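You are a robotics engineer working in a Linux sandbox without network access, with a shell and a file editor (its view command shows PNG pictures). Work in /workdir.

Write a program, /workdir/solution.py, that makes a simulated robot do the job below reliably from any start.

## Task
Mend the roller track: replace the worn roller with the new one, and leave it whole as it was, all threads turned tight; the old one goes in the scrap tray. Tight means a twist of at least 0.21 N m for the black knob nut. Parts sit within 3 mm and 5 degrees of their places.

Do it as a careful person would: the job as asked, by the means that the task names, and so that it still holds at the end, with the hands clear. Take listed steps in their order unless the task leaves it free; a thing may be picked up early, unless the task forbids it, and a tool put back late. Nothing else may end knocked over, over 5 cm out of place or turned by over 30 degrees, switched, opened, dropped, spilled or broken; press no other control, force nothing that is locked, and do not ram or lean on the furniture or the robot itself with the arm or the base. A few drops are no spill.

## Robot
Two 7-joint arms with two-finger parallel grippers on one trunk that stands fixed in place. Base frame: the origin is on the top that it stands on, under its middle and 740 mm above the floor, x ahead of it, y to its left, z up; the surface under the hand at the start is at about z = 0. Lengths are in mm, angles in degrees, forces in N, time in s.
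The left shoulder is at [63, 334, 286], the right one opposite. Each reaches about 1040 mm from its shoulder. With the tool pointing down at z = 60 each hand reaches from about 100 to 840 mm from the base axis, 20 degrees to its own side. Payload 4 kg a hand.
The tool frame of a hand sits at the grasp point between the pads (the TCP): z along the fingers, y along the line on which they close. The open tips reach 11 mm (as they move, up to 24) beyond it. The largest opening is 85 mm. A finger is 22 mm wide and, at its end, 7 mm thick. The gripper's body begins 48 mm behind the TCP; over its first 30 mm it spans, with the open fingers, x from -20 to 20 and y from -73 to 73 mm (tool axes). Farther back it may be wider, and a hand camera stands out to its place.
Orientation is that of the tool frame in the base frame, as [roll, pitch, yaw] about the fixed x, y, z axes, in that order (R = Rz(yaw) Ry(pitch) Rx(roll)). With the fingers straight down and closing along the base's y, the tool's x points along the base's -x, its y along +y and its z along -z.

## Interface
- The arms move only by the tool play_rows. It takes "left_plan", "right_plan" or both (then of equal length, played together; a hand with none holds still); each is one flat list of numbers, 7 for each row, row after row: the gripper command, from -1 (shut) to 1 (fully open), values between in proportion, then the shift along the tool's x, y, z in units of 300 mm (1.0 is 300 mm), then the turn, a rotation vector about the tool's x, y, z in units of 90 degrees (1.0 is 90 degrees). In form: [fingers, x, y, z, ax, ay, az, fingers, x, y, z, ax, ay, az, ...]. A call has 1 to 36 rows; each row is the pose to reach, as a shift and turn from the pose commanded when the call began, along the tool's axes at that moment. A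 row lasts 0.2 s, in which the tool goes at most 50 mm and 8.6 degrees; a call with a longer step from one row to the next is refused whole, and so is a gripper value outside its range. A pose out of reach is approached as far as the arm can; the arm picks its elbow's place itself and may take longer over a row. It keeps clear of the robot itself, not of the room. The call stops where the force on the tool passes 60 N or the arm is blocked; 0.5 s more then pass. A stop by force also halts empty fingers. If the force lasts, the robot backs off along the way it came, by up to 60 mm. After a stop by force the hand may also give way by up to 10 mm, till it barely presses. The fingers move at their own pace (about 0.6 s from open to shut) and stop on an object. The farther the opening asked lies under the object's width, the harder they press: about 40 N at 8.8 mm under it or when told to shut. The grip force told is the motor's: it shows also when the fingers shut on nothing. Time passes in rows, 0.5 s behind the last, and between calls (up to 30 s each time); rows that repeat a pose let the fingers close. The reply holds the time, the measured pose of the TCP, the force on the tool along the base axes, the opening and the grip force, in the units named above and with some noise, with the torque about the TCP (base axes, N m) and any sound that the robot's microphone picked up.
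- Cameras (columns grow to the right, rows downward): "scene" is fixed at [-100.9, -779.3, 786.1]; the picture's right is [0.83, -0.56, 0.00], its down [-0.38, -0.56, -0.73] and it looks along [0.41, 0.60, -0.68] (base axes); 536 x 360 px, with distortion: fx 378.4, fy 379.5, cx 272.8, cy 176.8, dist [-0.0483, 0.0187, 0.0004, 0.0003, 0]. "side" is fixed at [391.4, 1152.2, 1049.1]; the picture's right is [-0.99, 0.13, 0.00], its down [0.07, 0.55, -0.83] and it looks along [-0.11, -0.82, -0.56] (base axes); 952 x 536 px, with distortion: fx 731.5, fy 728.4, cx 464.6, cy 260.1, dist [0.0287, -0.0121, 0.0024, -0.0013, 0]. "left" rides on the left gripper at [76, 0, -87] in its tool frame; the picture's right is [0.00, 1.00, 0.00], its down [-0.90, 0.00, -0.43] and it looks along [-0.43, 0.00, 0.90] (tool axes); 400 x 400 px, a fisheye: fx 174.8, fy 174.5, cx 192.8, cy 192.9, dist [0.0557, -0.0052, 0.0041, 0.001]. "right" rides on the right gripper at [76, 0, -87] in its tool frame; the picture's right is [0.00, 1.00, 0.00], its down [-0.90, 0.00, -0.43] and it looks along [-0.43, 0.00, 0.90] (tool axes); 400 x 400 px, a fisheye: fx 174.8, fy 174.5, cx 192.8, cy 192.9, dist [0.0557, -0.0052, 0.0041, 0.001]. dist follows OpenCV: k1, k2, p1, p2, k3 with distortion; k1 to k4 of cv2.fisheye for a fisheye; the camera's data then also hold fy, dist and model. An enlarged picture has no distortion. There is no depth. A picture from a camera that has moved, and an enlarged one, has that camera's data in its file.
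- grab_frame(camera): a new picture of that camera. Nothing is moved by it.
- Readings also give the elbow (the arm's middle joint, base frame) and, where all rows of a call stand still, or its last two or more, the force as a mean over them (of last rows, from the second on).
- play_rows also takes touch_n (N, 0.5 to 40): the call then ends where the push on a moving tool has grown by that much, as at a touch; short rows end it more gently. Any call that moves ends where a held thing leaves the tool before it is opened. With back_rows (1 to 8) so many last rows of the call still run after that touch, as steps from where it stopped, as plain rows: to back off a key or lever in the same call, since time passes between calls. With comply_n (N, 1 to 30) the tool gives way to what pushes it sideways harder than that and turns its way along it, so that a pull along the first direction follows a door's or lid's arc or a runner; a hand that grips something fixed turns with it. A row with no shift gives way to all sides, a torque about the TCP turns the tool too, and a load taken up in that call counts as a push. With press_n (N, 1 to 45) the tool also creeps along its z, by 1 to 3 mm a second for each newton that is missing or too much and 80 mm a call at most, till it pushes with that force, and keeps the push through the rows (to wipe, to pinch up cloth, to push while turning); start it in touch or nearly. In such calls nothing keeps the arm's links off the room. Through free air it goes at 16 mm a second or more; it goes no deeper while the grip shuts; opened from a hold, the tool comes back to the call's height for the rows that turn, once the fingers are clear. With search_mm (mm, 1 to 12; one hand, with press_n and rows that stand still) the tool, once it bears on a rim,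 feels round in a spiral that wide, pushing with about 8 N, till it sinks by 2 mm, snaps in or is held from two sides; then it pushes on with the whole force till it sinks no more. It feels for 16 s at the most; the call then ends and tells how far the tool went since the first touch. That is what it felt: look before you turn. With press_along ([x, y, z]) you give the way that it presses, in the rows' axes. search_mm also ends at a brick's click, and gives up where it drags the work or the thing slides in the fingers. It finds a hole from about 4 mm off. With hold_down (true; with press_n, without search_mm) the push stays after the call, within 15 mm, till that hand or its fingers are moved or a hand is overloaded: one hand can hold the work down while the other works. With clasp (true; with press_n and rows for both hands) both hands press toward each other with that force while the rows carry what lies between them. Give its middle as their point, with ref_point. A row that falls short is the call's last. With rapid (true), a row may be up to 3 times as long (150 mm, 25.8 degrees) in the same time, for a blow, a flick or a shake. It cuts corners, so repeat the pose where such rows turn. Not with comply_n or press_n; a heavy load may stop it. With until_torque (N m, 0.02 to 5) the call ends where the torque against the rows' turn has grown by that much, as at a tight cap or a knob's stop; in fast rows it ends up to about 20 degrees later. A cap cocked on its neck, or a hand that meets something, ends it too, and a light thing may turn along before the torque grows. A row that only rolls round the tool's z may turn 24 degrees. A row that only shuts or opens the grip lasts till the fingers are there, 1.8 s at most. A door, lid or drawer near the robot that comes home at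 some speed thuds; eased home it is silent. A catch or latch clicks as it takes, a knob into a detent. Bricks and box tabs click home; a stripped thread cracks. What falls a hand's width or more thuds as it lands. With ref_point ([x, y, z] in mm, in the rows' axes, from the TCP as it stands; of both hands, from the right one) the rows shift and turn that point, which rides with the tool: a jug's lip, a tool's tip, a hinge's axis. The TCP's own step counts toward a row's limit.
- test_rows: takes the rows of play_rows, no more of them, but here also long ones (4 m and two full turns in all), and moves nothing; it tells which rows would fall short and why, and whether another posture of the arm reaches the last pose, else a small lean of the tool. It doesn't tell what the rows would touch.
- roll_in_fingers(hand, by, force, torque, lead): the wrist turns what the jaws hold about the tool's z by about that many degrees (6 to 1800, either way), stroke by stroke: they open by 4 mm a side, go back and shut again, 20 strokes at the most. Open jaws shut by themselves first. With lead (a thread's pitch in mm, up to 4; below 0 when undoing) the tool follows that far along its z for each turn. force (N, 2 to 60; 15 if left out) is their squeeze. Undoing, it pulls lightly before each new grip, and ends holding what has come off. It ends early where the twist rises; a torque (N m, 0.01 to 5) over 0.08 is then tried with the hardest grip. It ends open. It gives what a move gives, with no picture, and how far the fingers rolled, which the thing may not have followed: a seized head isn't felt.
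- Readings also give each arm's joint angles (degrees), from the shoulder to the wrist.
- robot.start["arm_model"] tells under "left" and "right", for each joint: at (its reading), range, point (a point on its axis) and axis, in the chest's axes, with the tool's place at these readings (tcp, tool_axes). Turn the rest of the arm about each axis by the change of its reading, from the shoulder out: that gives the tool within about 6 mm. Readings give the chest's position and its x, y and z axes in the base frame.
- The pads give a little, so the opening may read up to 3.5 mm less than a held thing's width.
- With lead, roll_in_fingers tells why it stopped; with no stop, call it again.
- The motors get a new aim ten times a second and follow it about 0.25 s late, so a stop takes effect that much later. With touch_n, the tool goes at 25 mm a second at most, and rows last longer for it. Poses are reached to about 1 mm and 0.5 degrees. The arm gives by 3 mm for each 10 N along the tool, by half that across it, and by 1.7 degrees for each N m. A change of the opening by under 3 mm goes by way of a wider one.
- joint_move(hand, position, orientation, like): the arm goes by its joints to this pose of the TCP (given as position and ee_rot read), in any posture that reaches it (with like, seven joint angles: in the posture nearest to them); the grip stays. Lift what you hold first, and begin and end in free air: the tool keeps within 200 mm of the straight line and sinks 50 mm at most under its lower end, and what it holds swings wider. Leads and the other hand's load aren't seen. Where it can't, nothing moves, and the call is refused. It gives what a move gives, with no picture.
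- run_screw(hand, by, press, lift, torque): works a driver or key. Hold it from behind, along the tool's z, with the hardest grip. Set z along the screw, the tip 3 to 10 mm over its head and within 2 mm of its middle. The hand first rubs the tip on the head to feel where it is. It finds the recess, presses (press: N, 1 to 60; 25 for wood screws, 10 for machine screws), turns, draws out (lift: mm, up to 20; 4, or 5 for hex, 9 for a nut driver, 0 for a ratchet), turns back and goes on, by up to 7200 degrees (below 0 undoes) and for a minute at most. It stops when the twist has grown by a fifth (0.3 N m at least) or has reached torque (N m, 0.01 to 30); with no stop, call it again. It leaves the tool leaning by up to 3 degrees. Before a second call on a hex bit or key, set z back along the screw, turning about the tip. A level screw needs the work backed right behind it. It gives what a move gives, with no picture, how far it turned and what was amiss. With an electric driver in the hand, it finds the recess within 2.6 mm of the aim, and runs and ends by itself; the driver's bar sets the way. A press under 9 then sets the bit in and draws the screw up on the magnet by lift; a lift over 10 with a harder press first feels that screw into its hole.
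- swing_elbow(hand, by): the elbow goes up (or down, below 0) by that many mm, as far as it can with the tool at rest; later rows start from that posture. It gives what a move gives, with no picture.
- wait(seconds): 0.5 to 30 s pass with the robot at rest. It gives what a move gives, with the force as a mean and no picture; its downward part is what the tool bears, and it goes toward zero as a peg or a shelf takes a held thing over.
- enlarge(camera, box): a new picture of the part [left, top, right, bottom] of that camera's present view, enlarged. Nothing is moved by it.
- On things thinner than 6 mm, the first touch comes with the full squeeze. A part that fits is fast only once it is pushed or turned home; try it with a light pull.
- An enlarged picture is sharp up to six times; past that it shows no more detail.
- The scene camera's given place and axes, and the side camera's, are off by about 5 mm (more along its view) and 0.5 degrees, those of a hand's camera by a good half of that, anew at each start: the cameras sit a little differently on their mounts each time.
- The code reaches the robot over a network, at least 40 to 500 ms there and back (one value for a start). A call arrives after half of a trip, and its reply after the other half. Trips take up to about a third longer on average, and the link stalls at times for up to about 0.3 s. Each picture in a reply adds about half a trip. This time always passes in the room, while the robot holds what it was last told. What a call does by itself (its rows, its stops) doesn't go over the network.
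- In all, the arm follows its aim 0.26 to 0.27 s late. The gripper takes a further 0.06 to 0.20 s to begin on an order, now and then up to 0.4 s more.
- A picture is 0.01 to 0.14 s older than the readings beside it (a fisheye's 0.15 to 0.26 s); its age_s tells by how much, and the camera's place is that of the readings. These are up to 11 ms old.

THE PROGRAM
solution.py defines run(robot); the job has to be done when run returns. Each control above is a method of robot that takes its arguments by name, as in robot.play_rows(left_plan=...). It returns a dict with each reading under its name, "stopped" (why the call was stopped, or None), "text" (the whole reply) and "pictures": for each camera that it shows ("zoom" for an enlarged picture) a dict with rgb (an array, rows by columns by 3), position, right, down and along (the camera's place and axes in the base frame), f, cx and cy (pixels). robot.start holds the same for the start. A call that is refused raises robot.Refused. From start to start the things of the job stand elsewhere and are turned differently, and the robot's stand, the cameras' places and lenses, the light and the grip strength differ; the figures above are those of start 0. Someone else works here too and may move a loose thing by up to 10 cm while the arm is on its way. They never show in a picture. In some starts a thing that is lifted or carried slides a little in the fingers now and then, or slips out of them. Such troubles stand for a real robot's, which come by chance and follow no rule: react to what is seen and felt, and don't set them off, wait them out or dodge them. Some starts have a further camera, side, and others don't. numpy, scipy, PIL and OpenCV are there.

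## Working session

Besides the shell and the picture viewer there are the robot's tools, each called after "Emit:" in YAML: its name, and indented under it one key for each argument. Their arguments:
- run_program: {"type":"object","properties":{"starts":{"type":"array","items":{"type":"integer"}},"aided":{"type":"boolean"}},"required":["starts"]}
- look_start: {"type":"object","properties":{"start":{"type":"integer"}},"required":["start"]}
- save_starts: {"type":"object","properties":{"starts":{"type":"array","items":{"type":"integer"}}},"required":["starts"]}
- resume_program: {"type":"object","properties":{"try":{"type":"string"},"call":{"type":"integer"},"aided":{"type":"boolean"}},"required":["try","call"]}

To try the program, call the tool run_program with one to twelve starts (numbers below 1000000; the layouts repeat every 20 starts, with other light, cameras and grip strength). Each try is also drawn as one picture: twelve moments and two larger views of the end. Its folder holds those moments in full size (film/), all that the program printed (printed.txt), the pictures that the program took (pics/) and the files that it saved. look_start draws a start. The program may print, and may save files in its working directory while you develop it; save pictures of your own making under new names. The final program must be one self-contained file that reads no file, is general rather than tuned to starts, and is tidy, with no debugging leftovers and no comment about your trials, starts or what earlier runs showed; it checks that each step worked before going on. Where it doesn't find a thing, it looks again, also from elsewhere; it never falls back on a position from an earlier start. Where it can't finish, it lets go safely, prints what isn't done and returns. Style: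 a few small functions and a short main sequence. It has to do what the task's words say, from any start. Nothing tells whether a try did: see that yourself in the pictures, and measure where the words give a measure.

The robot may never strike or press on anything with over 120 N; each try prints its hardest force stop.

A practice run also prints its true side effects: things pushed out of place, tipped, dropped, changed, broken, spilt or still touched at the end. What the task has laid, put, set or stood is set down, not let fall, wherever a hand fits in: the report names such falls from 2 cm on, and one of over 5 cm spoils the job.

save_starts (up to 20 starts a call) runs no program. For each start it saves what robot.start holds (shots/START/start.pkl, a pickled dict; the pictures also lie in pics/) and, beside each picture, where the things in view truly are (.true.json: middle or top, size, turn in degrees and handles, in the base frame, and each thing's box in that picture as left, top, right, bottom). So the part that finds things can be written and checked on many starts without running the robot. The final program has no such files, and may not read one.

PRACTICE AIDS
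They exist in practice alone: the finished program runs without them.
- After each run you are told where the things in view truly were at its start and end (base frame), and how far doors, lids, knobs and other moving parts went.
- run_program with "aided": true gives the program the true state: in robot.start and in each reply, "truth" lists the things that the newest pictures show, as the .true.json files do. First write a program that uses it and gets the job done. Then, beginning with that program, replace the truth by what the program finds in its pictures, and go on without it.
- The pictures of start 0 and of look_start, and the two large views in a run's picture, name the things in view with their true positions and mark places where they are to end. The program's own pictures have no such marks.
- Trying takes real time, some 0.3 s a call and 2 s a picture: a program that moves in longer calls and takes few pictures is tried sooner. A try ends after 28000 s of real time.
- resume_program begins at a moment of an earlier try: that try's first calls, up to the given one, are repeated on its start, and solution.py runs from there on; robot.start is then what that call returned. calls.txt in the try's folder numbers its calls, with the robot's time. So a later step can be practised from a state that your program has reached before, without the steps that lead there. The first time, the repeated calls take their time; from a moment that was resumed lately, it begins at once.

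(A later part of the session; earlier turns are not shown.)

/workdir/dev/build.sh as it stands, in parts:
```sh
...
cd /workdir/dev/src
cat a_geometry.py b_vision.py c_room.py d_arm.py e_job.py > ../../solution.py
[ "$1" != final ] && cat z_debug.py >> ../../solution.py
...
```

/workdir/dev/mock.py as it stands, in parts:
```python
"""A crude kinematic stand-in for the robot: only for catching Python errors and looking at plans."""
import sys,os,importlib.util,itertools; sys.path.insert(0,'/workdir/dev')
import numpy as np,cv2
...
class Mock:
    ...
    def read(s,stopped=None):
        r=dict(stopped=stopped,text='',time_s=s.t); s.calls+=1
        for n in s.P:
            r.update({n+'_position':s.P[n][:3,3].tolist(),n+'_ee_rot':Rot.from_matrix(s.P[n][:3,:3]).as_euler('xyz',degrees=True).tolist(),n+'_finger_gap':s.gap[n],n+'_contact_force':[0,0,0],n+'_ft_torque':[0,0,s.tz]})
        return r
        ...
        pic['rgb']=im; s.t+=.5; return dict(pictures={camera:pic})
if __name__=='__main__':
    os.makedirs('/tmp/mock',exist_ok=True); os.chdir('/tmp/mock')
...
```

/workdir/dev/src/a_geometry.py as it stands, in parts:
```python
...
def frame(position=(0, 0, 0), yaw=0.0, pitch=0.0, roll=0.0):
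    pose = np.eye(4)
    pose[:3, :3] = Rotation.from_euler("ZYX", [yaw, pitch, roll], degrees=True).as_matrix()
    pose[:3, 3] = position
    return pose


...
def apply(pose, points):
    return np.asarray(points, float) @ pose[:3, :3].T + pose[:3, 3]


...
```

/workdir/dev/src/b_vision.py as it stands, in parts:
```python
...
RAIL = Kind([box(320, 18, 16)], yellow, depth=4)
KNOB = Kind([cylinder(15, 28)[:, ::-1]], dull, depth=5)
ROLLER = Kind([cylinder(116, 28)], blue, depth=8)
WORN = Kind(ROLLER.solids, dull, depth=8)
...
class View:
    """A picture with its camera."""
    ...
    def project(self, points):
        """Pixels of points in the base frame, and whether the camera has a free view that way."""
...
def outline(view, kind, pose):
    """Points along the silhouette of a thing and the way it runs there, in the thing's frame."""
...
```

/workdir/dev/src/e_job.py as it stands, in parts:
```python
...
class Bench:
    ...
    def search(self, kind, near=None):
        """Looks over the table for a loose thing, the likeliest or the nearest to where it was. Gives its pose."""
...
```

View /workdir/runs/015_start2/film.png

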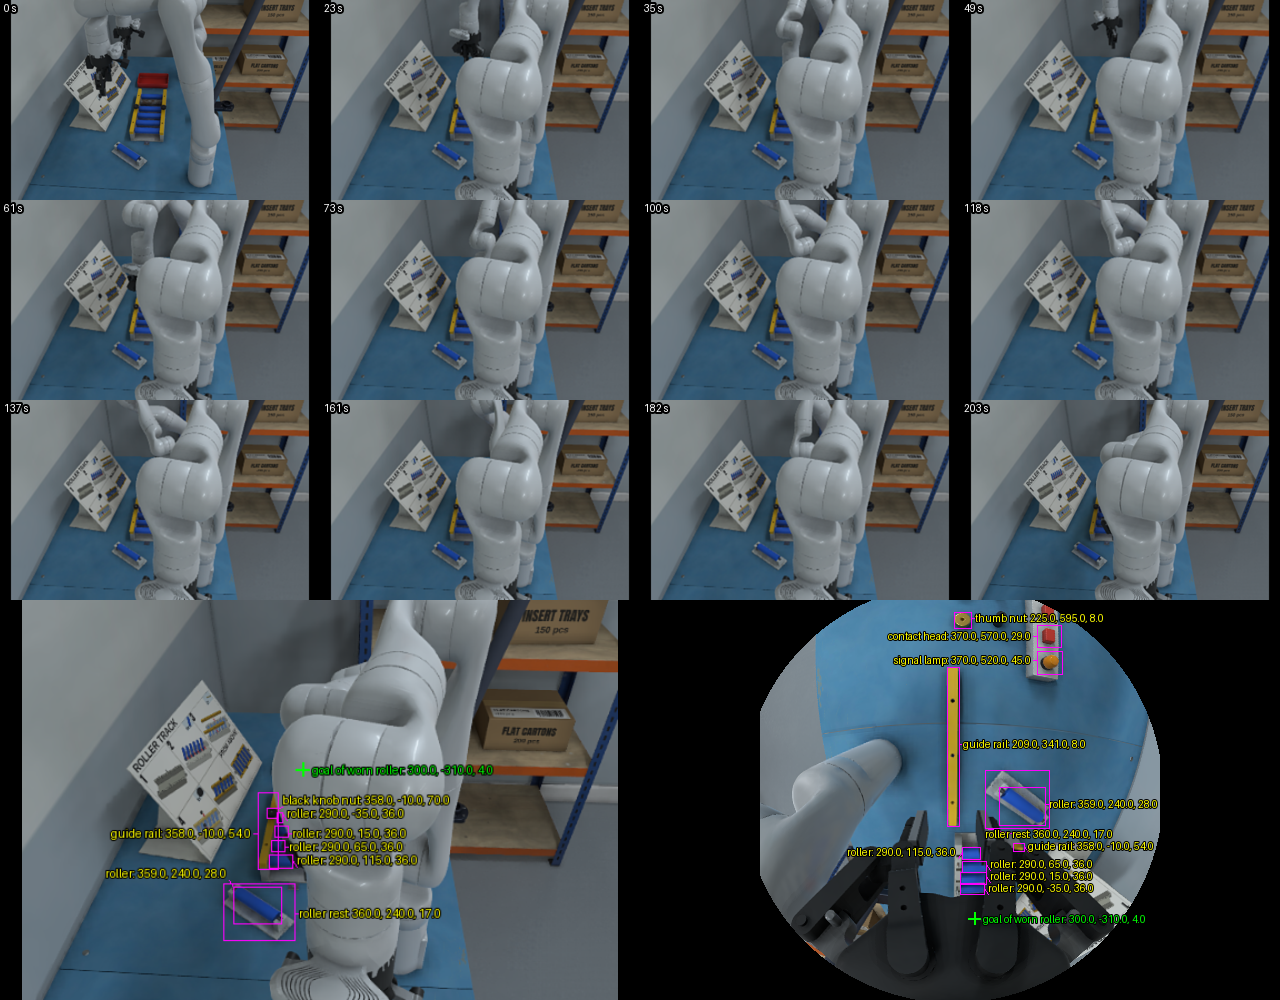

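```bash
cd /workdir; ls runs/015_start2/film; for s in 0 4; do echo "=== $s"; sed 's/  */ /g' runs/015_start$s/printed.txt | grep -v "until_torque\|twist\|f 1 \['touch" | cut -c1-250 | tail -42; done
```

```text
00_0s.png
01_23s.png
02_35s.png
03_49s.png
04_61s.png
05_73s.png
06_100s.png
07_118s.png
08_137s.png
09_161s.png
10_182s.png
11_203s.png
=== 0
 622.3 f 6 ['touch_n'] [ 357.2 -210.2 93.8 161.9 0. -0.1] lag [ 0.5 -0.2 -0.3] F [-0.4, -1.2, -0.3] Tz -0.01 gap 38.4 
 936.2 > put_back near rail
 936.2 choose near rail pick [124. 127.5 29.5 90. 15. -0. ] place [ 221.7 -206.8 75.5 90. 15. -0. ] target [ 221.7 -210.3 54. -90. 0. 0. ]
 940.9 fit v043 guide rail guess [124. 124. 8. -90. 0. 0.] -> [124. 124.1 8. -90.2 0. 0. ] sup 1.00 ('TRUE', [124.0, 124.0, 8.0], -90.0, 0) 
 947.6 f 19 ['touch_n'] [123.3 127. 39.1 89.9 15.2 0.1] lag [ 0.7 0.6 -9.6] F [0.7, -0.1, 0.3] Tz 0.01 gap 38.0 stopped in row 19 (right hand): the force on the tool change 
 950.8 pick_up near rail False
 950.8 choose near rail pick [124. 127.6 29.5 89.8 15. -0. ] place [ 221.7 -206.8 75.5 90. 15. -0. ] target [ 221.7 -210.3 54. -90. 0. 0. ]
 953.0 fit v044 guide rail guess [124. 124.1 8. -90.2 0. 0. ] -> [113.8 124.1 8. -90.1 0. 0. ] sup 0.63 ('TRUE', [114.0, 211.0, 8.0], -90.0, 0) 
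 959.8 f 19 ['touch_n'] [114. 127.4 29.2 89.8 15.1 0. ] lag [-0.2 0.2 0.3] F [0.4, 0.9, 1.1] Tz 0.03 gap 37.6 
 961.4 fit v045 guide rail guess [114.1 124.1 8.1 -90.1 -0. 0. ] -> [113.8 124.1 9.1 -90. -0.3 -0. ] sup 0.59 ('TRUE', [114.0, 211.0, 8.0], -90.0, 0) 
 966.8 f 19 ['touch_n'] [115.7 126.7 121.4 88.7 15.2 -0.4] lag [-1.9 0.9 0.1] F [3.0, -0.7, -1.5] Tz -0.55 gap 18.1 
 966.8 lift near rail True
 966.8 pick_up near rail True
 970.7 fit v046 guide rail guess [ 221.7 -208.7 100.3 -89.9 1.3 -0.2] -> [ 221.1 -126.6 76.6 -89.8 -15.3 -0.2] sup 0.98 ('TRUE', [221.0, -126.0, 76.0], -90.0, 16) 
 975.1 f 18 ['touch_n'] [ 221.7 -208.1 106.7 90. 14.7 -0.1] lag [ -0. 1.3 -36.2] F [-0.1, 0.4, 2.7] Tz -0.03 gap 18.1 stopped in row 7 (right hand): the force on the tool changed 
 992.7 f 3 ['press_n', 'search_mm', 'press_along'] [ 219.1 -206.2 106.5 89.8 15.2 -0. ] lag [ 2.6 -1.9 0.2] F [-1.3, -0.8, 5.4] Tz -0.03 gap 18.1 
1009.9 f 3 ['press_n', 'search_mm', 'press_along'] [ 215.1 -205. 106.1 90.3 15.2 -0.5] lag [ 4. -1.2 0.4] F [0.0, -1.2, 7.2] Tz 0.04 gap 18.1 
1019.7 f 3 ['press_n', 'search_mm', 'press_along'] [ 210. -206.9 100.3 90.4 13.5 -0.2] lag [5.1 1.9 5.8] F [-0.1, 0.2, 1.1] Tz 0.02 gap 18.1 stopped in row 3 (right hand): it sank and bears again, or i 
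1019.7 lower near rail False
1021.3 fit v047 guide rail guess [ 221.4 -209.8 99.9 -90.2 0.4 0. ] -> [ 221.7 -124.9 86.9 -90.3 -8.7 0. ] sup 0.95 ('TRUE', [222.0, -124.0, 86.0], -90.0, 9) 
^^^^^^^^^^^^^^
 File "solution.py", line 689, in bring
 if self.pick_up(part, source, hold) and self.deliver(part, hold, target, snug):
 ~~~~~~~~~~~~^^^^^^^^^^^^^^^^^^^^^^^^^^
 File "solution.py", line 850, in g
 out = f(self, *a, **k)
 File "solution.py", line 667, in deliver
 if self.lower(part, hold, target, snug):
 ~~~~~~~~~~^^^^^^^^^^^^^^^^^^^^^^^^^^
 File "solution.py", line 850, in g
 out = f(self, *a, **k)
 File "solution.py", line 678, in lower
 arm.move(above(target, hold))
 ~~~~~~~~^^^^^^^^^^^^^^^^^^^^^
 File "solution.py", line 382, in move
 self.glide(self.way(self.aim, goal, step=step))
 ~~~~~~~~~~^^^^^^^^^^^^^^^^^^^^^^^^^^^^^^^^^^^^^
 File "solution.py", line 377, in glide
 raise Unfinished("the arm did not get where it was sent")
<run_path>.Unfinished: the arm did not get where it was sent

 FAILED
=== 4
1083.3 pick_up near rail True
1084.8 fit v047 guide rail guess [ 170.7 -259.9 100.6 -90.2 -0.3 -0.1] -> [ 170.8 -256.9 101.2 -90.3 -0. -0.1] sup 0.97 ('TRUE', [171.0, -255.0, 101.0], -90.0, 0) 
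1088.4 f 18 ['touch_n'] [ 172.5 -252.3 105.4 89.9 32.2 0.1] lag [ -1. -0.4 -34.6] F [-0.1, 0.5, 1.2] Tz 0.0 gap 18.0 stopped in row 8 (right hand): the force on the tool changed 
1095.9 f 3 ['press_n', 'search_mm', 'press_along'] [ 171.4 -256.5 75.1 89.9 32.5 0. ] lag [ 1.1 4.2 30.3] F [-0.1, -0.8, -0.4] Tz -0.01 gap 18.0 stopped in row 3 (right hand): it sank and bears again, or i 
1095.9 lower near rail True
1098.3 deliver near rail True
1098.3 fit v048 guide rail guess [ 171.5 -259.8 54. -90.1 0. 0. ] -> [ 171.7 -266.1 54. -90.2 0. 0. ] sup 0.97 ('TRUE', [172.0, -259.0, 54.0], -90.0, 0) 
1098.3 choose near rail pick [ 171.5 -252.7 75.8 89.9 32. -0. ] place [ 171.5 -252.7 75.8 89.9 32. -0. ] target [ 171.5 -259.8 54. -90.1 0. 0. ]
1100.1 fit v049 guide rail guess [ 171.5 -259.8 54. -90.1 0. 0. ] -> [ 171.5 -263.7 54. -90.2 0. 0. ] sup 1.00 ('TRUE', [172.0, -259.0, 54.0], -90.0, 0) 
1103.9 f 10 ['touch_n'] [ 171.1 -256.4 76.8 89.8 32. -0.1] lag [ 0.4 -0.2 -1. ] F [-0.3, -0.2, -0.2] Tz 0.02 gap 38.4 
1105.2 fit v050 guide rail guess [ 171.2 -263.5 55. -90. -0. 0.1] -> [ 171.3 -258.7 54.3 -90.2 0. 0.1] sup 1.00 ('TRUE', [171.0, -259.0, 54.0], -90.0, 0) 
1108.1 f 10 ['touch_n'] [ 172.3 -256.7 122.7 89.8 31.9 -0.1] lag [-0.8 0.1 -0.9] F [0.1, -0.2, -0.1] Tz 0.0 gap 0.1 
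1110.5 lift near rail False
1110.5 pick_up near rail False
1110.5 choose near rail pick [ 171.5 -256.6 75.8 89.8 32. -0. ] place [ 171.5 -252.7 75.8 89.9 32. -0. ] target [ 171.5 -259.8 54. -90.1 0. 0. ]
1112.3 fit v051 guide rail guess [ 171.5 -263.7 54. -90.2 0. 0. ] -> [ 172.5 -264.3 54. -90.2 0. 0. ] sup 0.99 ('TRUE', [172.0, -260.0, 54.0], -90.0, 0) 
1116.1 f 10 ['touch_n'] [ 172.2 -258.1 75.5 89.8 32.1 0. ] lag [0.3 0.9 0.3] F [0.5, 0.0, 0.1] Tz 0.0 gap 38.0 
1117.3 fit v052 guide rail guess [ 172.4 -265.2 54. -90.2 -0.1 -0. ] -> [ 172. -263.2 54.3 -90.2 0. 0. ] sup 0.99 ('TRUE', [172.0, -260.0, 54.0], -90.0, 0) 
1120.3 f 10 ['touch_n'] [ 172.9 -257.2 122.5 89.7 32.1 -0. ] lag [-0.4 0. -0.7] F [-0.6, 0.0, -1.5] Tz 0.0 gap 18.2 
1120.3 lift near rail True
1120.3 pick_up near rail True
1121.7 fit v053 guide rail guess [ 172.6 -260.1 100.2 -90.2 -0.1 0. ] -> [ 172.3 -257.8 100.3 -90.2 -0. 0. ] sup 0.99 ('TRUE', [173.0, -255.0, 100.0], -90.0, 0) 
1125.1 f 17 ['touch_n'] [ 172.8 -253.8 105.9 89.8 32.1 0. ] lag [ -1.3 1.1 -35.1] F [-0.4, 0.1, 0.9] Tz -0.03 gap 18.2 stopped in row 7 (right hand): the force on the tool changed 
1131.5 f 3 ['press_n', 'search_mm', 'press_along'] [ 171.5 -257.5 91.7 89.8 32.1 0. ] lag [ 1.3 3.7 14.2] F [0.7, -0.9, 0.4] Tz 0.0 gap 18.2 stopped in row 3 (right hand): it sank and bears again, or i 
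1136.3 f 3 ['press_n', 'search_mm', 'press_along'] [ 171.3 -258.5 75.5 89.9 32.1 -0. ] lag [ 0.2 1. 16.2] F [0.5, -0.7, 1.1] Tz -0.01 gap 18.2 stopped in row 3 (right hand): it sank and bears again, or i 
1136.3 lower near rail True
1139.0 deliver near rail True
1139.0 fit v054 guide rail guess [ 171.5 -259.8 54. -90.1 0. 0. ] -> [ 171.5 -268.3 54. -90.1 0. 0. ] sup 0.97 ('TRUE', [171.0, -260.0, 54.0], -90.0, 0) 
Traceback (most recent call last):
 File "solution.py", line 875, in run
 try: _run(robot)
 ~~~~^^^^^^^
 File "solution.py", line 811, in run
 bench.put_back(rail)
 ~~~~~~~~~~~~~~^^^^^^
 File "solution.py", line 850, in g
 out = f(self, *a, **k)
 File "solution.py", line 735, in put_back
 raise Unfinished(f"the {part.name} does not sit in its place")
<run_path>.Unfinished: the near rail does not sit in its place

 FAILED
```

```bash
cd /workdir; for s in 0 1 2 3 4 7 9 12 13 14 18; do echo "=== $s"; sed 's/  */ /g' runs/015_start$s/printed.txt | grep -E " fit v| False|search_mm" | python3 -c "
import sys,re
for l in sys.stdin:
    m=re.search(r'([\d.]+) fit (v\d+) (.*) guess \[(.*?)\] -> \[(.*?)\] sup ([\d.]+) \(.TRUE., \[(.*?)\], (.*?), (.*?)\)',l)
    if m:
        g=[float(x) for x in m[4].split()];f=[float(x) for x in m[5].split()];t=[float(x) for x in m[7].split(',')]
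        ge=[round(a-b,1) for a,b in zip(g,t)];fe=[round(a-b,1) for a,b in zip(f,t)]
        if m[3]=='black knob nut' and t[2]>50: 
            if max(map(abs,ge))>2.6: print(m[1],m[2],'knob in hand guess err',ge,'tilt',m[9])
        elif m[3]=='scrap tray': 
            if max(map(abs,fe[:2]))>4: print(m[1],m[2],'tray',fe)
        elif m[3]=='worn roller' and t[2]<50: pass
        elif max(map(abs,fe))>2 or max(map(abs,ge))>2.6 or float(m[6])<0.55: print(m[1],m[2],m[3][-6:],'z',t[2],'g',ge,'f',fe,'sup',m[6],'tilt',m[9])
    elif 'False' in l: print(l.strip()[:80])
    elif 'search_mm' in l: print(l.split()[0],'HOLE',l[l.find('lag'):][:24])
"; done
```

```text
=== 0
54.3 v007 roller z 28.0 g [-4.0, 14.0, -8.4] f [0.0, 0.1, -0.5] sup 0.91 tilt 90
289.5 v018 e rail z 54.0 g [-0.1, 0.3, 0.0] f [0.0, -0.9, 2.3] sup 0.50 tilt 0
450.7 lift far rail False
450.7 pick_up far rail False
498.4 v032 roller z 98.0 g [-0.6, 0.2, 2.4] f [-0.5, 0.2, 1.3] sup 0.35 tilt 90
524.9 v034 roller z 28.0 g [-0.7, 0.0, -0.6] f [-4.0, -0.3, -0.9] sup 0.84 tilt 90
544.9 v036 roller z 36.0 g [-0.3, -0.4, 0.0] f [-2.7, -0.2, 0.0] sup 0.93 tilt 90
612.1 HOLE lag [1.6 1.1 8.8] F [0.9
950.8 pick_up near rail False
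953.0 v044 e rail z 8.0 g [10.0, -86.9, 0.0] f [-0.2, -86.9, 0.0] sup 0.63 tilt 0
961.4 v045 e rail z 8.0 g [0.1, -86.9, 0.1] f [-0.2, -86.9, 1.1] sup 0.59 tilt 0
970.7 v046 e rail z 76.0 g [0.7, -82.7, 24.3] f [0.1, -0.6, 0.6] sup 0.98 tilt 16
992.7 HOLE lag [ 2.6 -1.9 0.2] F [-
1009.9 HOLE lag [ 4. -1.2 0.4] F [0.
1019.7 HOLE lag [5.1 1.9 5.8] F [-0.
1019.7 lower near rail False
1021.3 v047 e rail z 86.0 g [-0.6, -85.8, 13.9] f [-0.3, -0.9, 0.9] sup 0.95 tilt 9
=== 1
53.6 v007 roller z 28.0 g [0.0, 17.0, -8.4] f [-0.7, 1.1, -0.3] sup 0.95 tilt 90
494.1 v032 roller z 28.0 g [-0.4, -0.1, -0.4] f [-3.5, -2.5, -0.8] sup 0.81 tilt 90
552.8 v039 ob nut z 8.0 g [1.0, 0.0, -0.5] f [-2.8, -1.4, -0.5] sup 0.61 tilt 0
580.4 HOLE lag [1.9 1.7 8.2] F [1.0
918.1 v045 ob nut z 8.0 g [0.0, 1.0, -0.5] f [-3.6, -2.4, -0.5] sup 0.53 tilt 0
934.0 v046 knob in hand guess err [-2.8, -3.2, -3.9] tilt 1
945.1 HOLE lag [2.4 2.7 8. ] F [0.2
=== 2
49.4 v007 roller z 28.0 g [1.0, 4.0, -8.4] f [-0.4, 0.0, 0.7] sup 1.00 tilt 90
=== 3
51.5 v007 roller z 28.0 g [-9.0, 8.0, -8.4] f [-0.7, -0.2, -0.8] sup 0.99 tilt 90
189.2 v018 e rail z 54.0 g [-0.3, -1.0, 0.2] f [-0.4, 45.3, 1.5] sup 0.99 tilt 1
196.3 v019 e rail z 99.0 g [-0.2, -1.3, 0.5] f [-0.3, 42.6, 0.7] sup 0.97 tilt 1
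=== 4
48.5 v007 roller z 28.0 g [1.0, 13.0, -8.4] f [-0.5, 0.3, -0.3] sup 0.99 tilt 90
401.6 v027 e rail z 54.0 g [0.3, -0.5, -0.1] f [-0.3, -36.8, 0.7] sup 0.99 tilt 0
410.0 v028 e rail z 101.0 g [0.6, -0.6, -0.2] f [-0.2, -37.0, 0.4] sup 0.96 tilt 0
459.6 v032 roller z 28.0 g [-3.1, -0.4, 0.7] f [-4.0, -0.6, -0.8] sup 0.83 tilt 90
482.7 HOLE lag [ 0.8 1.7 16.4] F [-
485.9 v034 roller z 36.0 g [-1.6, 1.1, 0.0] f [-2.7, 0.4, 0.0] sup 0.91 tilt 90
497.1 v036 e rail z 8.0 g [-0.3, 0.8, 0.7] f [-1.1, -34.0, 1.0] sup 0.99 tilt 0
507.2 v037 e rail z 98.0 g [-0.2, 0.4, 0.5] f [-0.8, -31.0, 0.4] sup 0.97 tilt 0
540.2 HOLE lag [1.6 0.9 7.8] F [0.1
1056.8 v042 e rail z 8.0 g [-0.1, 1.3, -0.3] f [-0.1, 2.6, 0.5] sup 0.99 tilt 0
1073.5 v044 e rail z 54.0 g [-0.5, 0.2, 0.0] f [-0.2, -6.2, 0.0] sup 0.99 tilt 0
1075.3 v045 e rail z 54.0 g [-0.5, 0.2, 0.0] f [0.1, -4.2, 0.0] sup 0.99 tilt 0
1080.4 v046 e rail z 54.0 g [-0.5, -4.6, -0.4] f [-0.5, -2.5, 0.3] sup 0.97 tilt 0
1084.8 v047 e rail z 101.0 g [-0.3, -4.9, -0.4] f [-0.2, -1.9, 0.2] sup 0.97 tilt 0
1095.9 HOLE lag [ 1.1 4.2 30.3] F [-
1098.3 v048 e rail z 54.0 g [-0.5, -0.8, 0.0] f [-0.3, -7.1, 0.0] sup 0.97 tilt 0
1100.1 v049 e rail z 54.0 g [-0.5, -0.8, 0.0] f [-0.5, -4.7, 0.0] sup 1.00 tilt 0
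1105.2 v050 e rail z 54.0 g [0.2, -4.5, 1.0] f [0.3, 0.3, 0.3] sup 1.00 tilt 0
1110.5 lift near rail False
1110.5 pick_up near rail False
1112.3 v051 e rail z 54.0 g [-0.5, -3.7, 0.0] f [0.5, -4.3, 0.0] sup 0.99 tilt 0
1117.3 v052 e rail z 54.0 g [0.4, -5.2, 0.0] f [0.0, -3.2, 0.3] sup 0.99 tilt 0
1121.7 v053 e rail z 100.0 g [-0.4, -5.1, 0.2] f [-0.7, -2.8, 0.3] sup 0.99 tilt 0
1131.5 HOLE lag [ 1.3 3.7 14.2] F [0
1136.3 HOLE lag [ 0.2 1. 16.2] F [0.
1139.0 v054 e rail z 54.0 g [0.5, 0.2, 0.0] f [0.5, -8.3, 0.0] sup 0.97 tilt 0
=== 7
48.9 v007 roller z 28.0 g [-7.0, 5.0, -8.4] f [-1.0, 0.4, -1.4] sup 0.92 tilt 90
265.9 v018 e rail z 54.0 g [-0.3, -0.1, -1.3] f [-0.9, 2.5, 0.6] sup 0.99 tilt 0
272.6 v019 e rail z 101.0 g [-0.3, 0.1, -0.5] f [-0.5, 26.3, 3.1] sup 0.79 tilt 0
418.4 v027 e rail z 54.0 g [0.2, 1.0, -0.1] f [-0.4, 1.0, 2.1] sup 0.65 tilt 0
454.0 v030 roller z 99.0 g [-1.3, -0.3, 0.6] f [-1.0, -0.3, -0.4] sup 0.48 tilt 90
477.1 v032 roller z 28.0 g [-2.5, -0.8, -0.9] f [-5.2, -1.7, -1.5] sup 0.88 tilt 90
484.6 v033 roller z 101.0 g [-3.1, -0.3, -1.3] f [-1.9, -0.4, -1.5] sup 0.89 tilt 90
494.7 v034 roller z 36.0 g [-1.4, 0.1, 0.0] f [-4.5, 0.2, 0.0] sup 0.88 tilt 90
496.6 v035 roller z 36.0 g [-1.4, 0.1, 0.0] f [-4.6, 0.7, 0.0] sup 0.89 tilt 90
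502.6 v036 roller z 36.0 g [-5.2, 0.3, -0.4] f [-8.8, 0.2, -1.5] sup 0.80 tilt 90
507.6 v037 roller z 101.0 g [-5.0, 0.5, -0.2] f [-1.5, 0.5, -1.3] sup 0.88 tilt 90
517.5 HOLE lag [ 1.1 0.2 11.3] F [-
523.8 HOLE lag [ 5.6 -0.8 5.5] F [0
537.8 HOLE lag [0.2 0.7 5.9] F [0.2
553.5 v040 e rail z 8.0 g [-0.4, 1.4, -0.4] f [-0.7, 1.6, 2.6] sup 0.66 tilt 0
575.1 v043 ob nut z 8.0 g [-1.0, 0.0, -0.5] f [-2.6, -1.3, -0.5] sup 0.68 tilt 0
=== 9
52.1 v007 roller z 28.0 g [-6.0, 6.0, -8.4] f [-1.6, 1.9, -2.0] sup 0.59 tilt 90
433.8 v027 e rail z 54.0 g [-0.2, 0.0, -0.9] f [0.1, -0.1, 2.3] sup 0.68 tilt 0
495.0 v032 roller z 28.0 g [-0.3, 0.0, -3.7] f [-2.8, 0.5, -1.3] sup 0.76 tilt 90
504.1 v033 roller z 103.0 g [-1.0, -0.5, -4.0] f [-1.1, -0.2, -1.6] sup 0.92 tilt 88
514.8 v034 roller z 36.0 g [-0.5, 0.2, 0.0] f [-3.1, 0.1, 0.0] sup 0.92 tilt 90
527.1 v036 e rail z 8.0 g [0.1, -1.1, 0.3] f [0.7, -1.1, 2.4] sup 0.68 tilt 0
536.8 v037 e rail z 101.0 g [0.2, -0.4, 0.5] f [0.5, -0.5, 2.2] sup 0.67 tilt 0
546.8 HOLE lag [ 0.7 -0.1 16. ] F [
554.4 v039 ob nut z 8.0 g [1.0, 0.0, -0.5] f [-3.8, 0.7, -0.5] sup 0.71 tilt 0
569.5 v040 knob in hand guess err [-3.7, 0.4, -0.5] tilt 1
579.6 HOLE lag [4. 0.3 8.1] F [-0.1
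864.8 HOLE lag [ 1.1 0.1 16.1] F [0
871.3 v045 ob nut z 8.0 g [-1.0, 1.0, -0.5] f [-1.9, 2.1, -0.5] sup 0.63 tilt 0
894.7 HOLE lag [ 2.4 -1.1 8. ] F [-
=== 12
51.3 v007 roller z 28.0 g [5.0, 13.0, -8.4] f [-0.8, 1.0, 0.2] sup 0.97 tilt 90
266.3 v018 e rail z 54.0 g [0.4, 0.9, -0.7] f [0.9, 2.8, 0.5] sup 0.97 tilt 0
273.2 v019 e rail z 100.0 g [0.0, 0.9, -0.5] f [0.1, 2.5, 0.4] sup 0.99 tilt 0
452.1 v030 roller z 101.0 g [0.7, -0.4, 0.0] f [-0.7, -0.3, 0.1] sup 0.50 tilt 90
470.7 v031 roller z 28.0 g [-0.8, 1.0, 0.2] f [-2.2, -0.1, 0.2] sup 0.95 tilt 90
477.6 v032 roller z 28.0 g [-1.8, 0.0, 0.2] f [-4.4, 0.1, -1.9] sup 0.79 tilt 90
496.4 v034 roller z 36.0 g [-1.2, 0.0, 0.0] f [-3.5, -0.3, 0.0] sup 0.92 tilt 90
557.3 HOLE lag [1.5 1.5 8.4] F [0.3
=== 13
48.5 v007 roller z 28.0 g [0.0, 3.0, -8.4] f [0.6, 0.2, 2.2] sup 0.63 tilt 90
264.7 v019 e rail z 102.0 g [-0.1, -0.4, -1.7] f [0.3, -2.4, 0.0] sup 0.97 tilt 0
468.7 v031 roller z 28.0 g [0.6, 0.2, 2.2] f [-2.3, -0.2, 2.4] sup 0.85 tilt 90
474.5 v032 roller z 28.0 g [-1.6, -0.7, 4.2] f [-5.0, -2.3, -2.0] sup 0.85 tilt 90
482.8 v033 roller z 99.0 g [-2.0, 0.2, 4.2] f [-1.2, 1.1, -1.2] sup 0.91 tilt 94
497.6 HOLE lag [-0.8 -1.2 5.2] F [-
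514.9 HOLE lag [-0.1 1.3 0.2] F [-2
=== 14
47.5 v007 roller z 36.0 g [-156.0, -521.0, -16.4] f [-152.0, -501.7, 26.5] sup 0.54 tilt 90
398.8 v027 e rail z 54.0 g [0.4, -0.1, -0.3] f [-0.1, -0.3, 2.9] sup 0.60 tilt 0
=== 18
47.8 v007 roller z 28.0 g [-3.0, 7.0, -8.4] f [-1.1, 1.2, -2.6] sup 0.95 tilt 90
366.8 v030 roller z 99.0 g [0.1, -1.2, 1.5] f [0.2, -0.1, 0.3] sup 0.51 tilt 90
381.6 v031 roller z 28.0 g [-1.1, 1.2, -2.6] f [-1.0, 0.3, -2.6] sup 0.96 tilt 90
387.5 v032 roller z 28.0 g [-0.4, -0.2, -3.2] f [-0.4, 0.4, -0.3] sup 0.84 tilt 90
395.2 v033 roller z 101.0 g [-1.3, -0.5, -2.8] f [-0.9, 0.4, 0.2] sup 0.86 tilt 91
407.8 HOLE lag [-1.2 1.4 10. ] F [0
421.1 v036 e rail z 8.0 g [-0.5, 2.6, -1.5] f [-0.2, 2.5, 0.7] sup 0.68 tilt 0
428.9 v037 e rail z 101.0 g [0.4, 2.1, -2.0] f [0.1, 2.1, -0.2] sup 0.66 tilt 0
440.1 HOLE lag [ 1.3 -1.5 16.2] F [
696.8 HOLE lag [ 0.7 -0.3 16.7] F [
715.9 v046 knob in hand guess err [0.4, -1.7, -3.2] tilt 0
724.6 HOLE lag [0.1 2. 7.6] F [-0.2
```

```bash
cd /workdir; cat dev/mont.py; cat > dev/vv.py <<'EOF'
# vv.py out ncols run:start:n ...   -> montage of pickled views with truth overlay
import sys,pickle,numpy as np,cv2
sys.path.insert(0,'/workdir/dev')
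ns={}
for f in ('a_geometry','b_vision'): exec(open(f'/workdir/dev/src/{f}.py').read(),ns)
globals().update(ns)
def load(spec):
    r,s,n=spec.split(':'); return pickle.load(open(f'/workdir/runs/{int(r):03d}_start{s}/v{int(n):03d}.pkl','rb'))
if __name__=='__main__':
    out,nc=sys.argv[1],int(sys.argv[2]); ims=[]
    for spec in sys.argv[3:]:
        d=load(spec); im=cv2.resize(d['pic']['rgb'][...,::-1].copy(),None,fx=1.5,fy=1.5,interpolation=cv2.INTER_CUBIC)
        cv2.putText(im,spec,(5,20),0,0.6,(0,255,255),1); ims.append(im)
    while len(ims)%nc: ims.append(ims[0]*0)
    cv2.imwrite(out,np.vstack([np.hstack(ims[i:i+nc]) for i in range(0,len(ims),nc)]))
EOF
python3 dev/vv.py /tmp/m1.png 3 15:4:44 15:4:27 15:0:44 15:7:34 15:1:45 15:14:5
```

```text
import sys,cv2,numpy as np,os
out=sys.argv[1]; n=int(sys.argv[2]); size=int(sys.argv[3]); ims=[]
for f in sys.argv[4:]:
    im=cv2.imread(f); s=size/max(im.shape[:2]); im=cv2.resize(im,None,fx=s,fy=s,interpolation=cv2.INTER_CUBIC if s>1 else cv2.INTER_AREA)
    c=np.zeros((size,size,3),np.uint8); c[:im.shape[0],:im.shape[1]]=im[:size,:size]
    cv2.putText(c,'/'.join(f.split('/')[-2:])[-28:],(3,14),0,0.45,(0,255,255),1); ims.append(c)
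while len(ims)%n: ims.append(np.zeros_like(ims[0]))
cv2.imwrite(out,np.vstack([np.hstack(ims[i:i+n]) for i in range(0,len(ims),n)]))
```

View /tmp/m1.png

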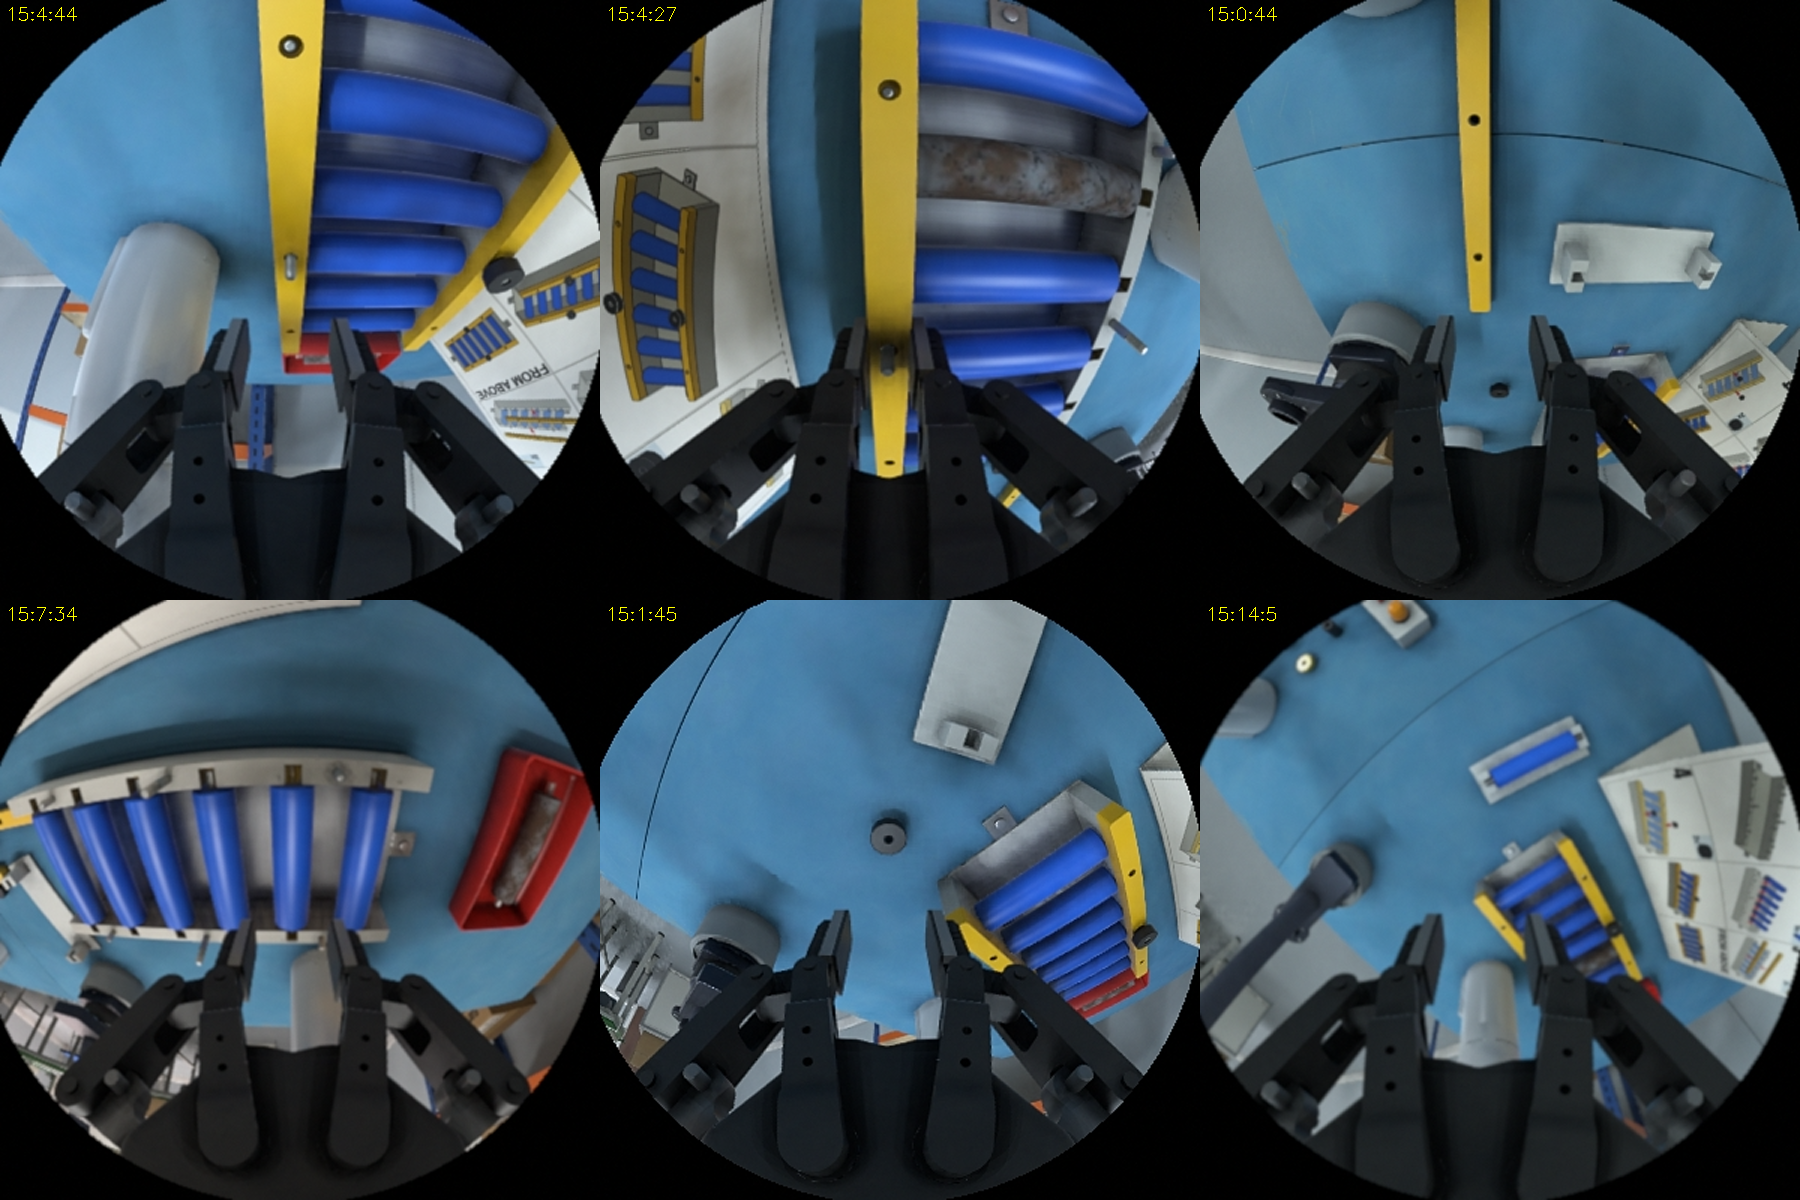

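```bash
cd /workdir; cat > dev/ov.py <<'EOF'
# ov.py out ncols name spec...  zoomed crop around the named thing nearest the tool, with true outline
import sys; from vv import *
K={'knob':('black knob nut',KNOB),'roller':('roller',ROLLER),'worn':('worn roller',WORN),'rail':('guide rail',RAIL)}
def true_pose(d,key):
    T=[t for t in d['truth'] if t['name']==K[key][0] and 'centre' in t]
    t=min(T,key=lambda t:np.linalg.norm((t['centre']-d['tool'][:3,3])[:2]))
    return frame(t['centre'],t['yaw']+(90 if key in('roller','worn') else 0)),t
if __name__=='__main__':
    out,nc,key=sys.argv[1],int(sys.argv[2]),sys.argv[3]; ims=[]
    for spec in sys.argv[4:]:
        d=load(spec); v=View(d['pic'],d['corr']); P,t=true_pose(d,key)
        px=v.project(apply(P,outline(v,K[key][1],P)[0]))[0]
        c=(px.min(0)+px.max(0))/2; h=max(np.ptp(px,axis=0).max()*0.65,25); s=500/(2*h)
        M=np.array([[s,0,250-s*c[0]],[0,s,250-s*c[1]]])
        im=cv2.warpAffine(d['pic']['rgb'][...,::-1].copy(),M,(500,500),flags=cv2.INTER_CUBIC)
        for p in px: cv2.circle(im,tuple(np.round(M@np.r_[p,1]).astype(int).tolist()),1,(0,255,0),-1)
        cv2.putText(im,spec,(5,20),0,0.6,(0,255,255),1); ims.append(im)
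    while len(ims)%nc: ims.append(ims[0]*0)
    cv2.imwrite(out,np.vstack([np.hstack(ims[i:i+nc]) for i in range(0,len(ims),nc)]))
EOF
cd dev; python3 ov.py /tmp/a.png 4 knob 15:1:45 15:1:39 15:9:39 15:7:43; python3 ov.py /tmp/b.png 4 roller 15:7:34 15:7:32 15:7:33 15:12:31;  python3 ov.py /tmp/c.png 4 knob 15:1:46 15:1:40 15:9:40 15:18:46; python3 -c "
import cv2,numpy as np;cv2.imwrite('/tmp/m1.png',np.vstack([cv2.imread(f'/tmp/{k}.png') for k in 'abc']))"
```

```text
(no output)
```

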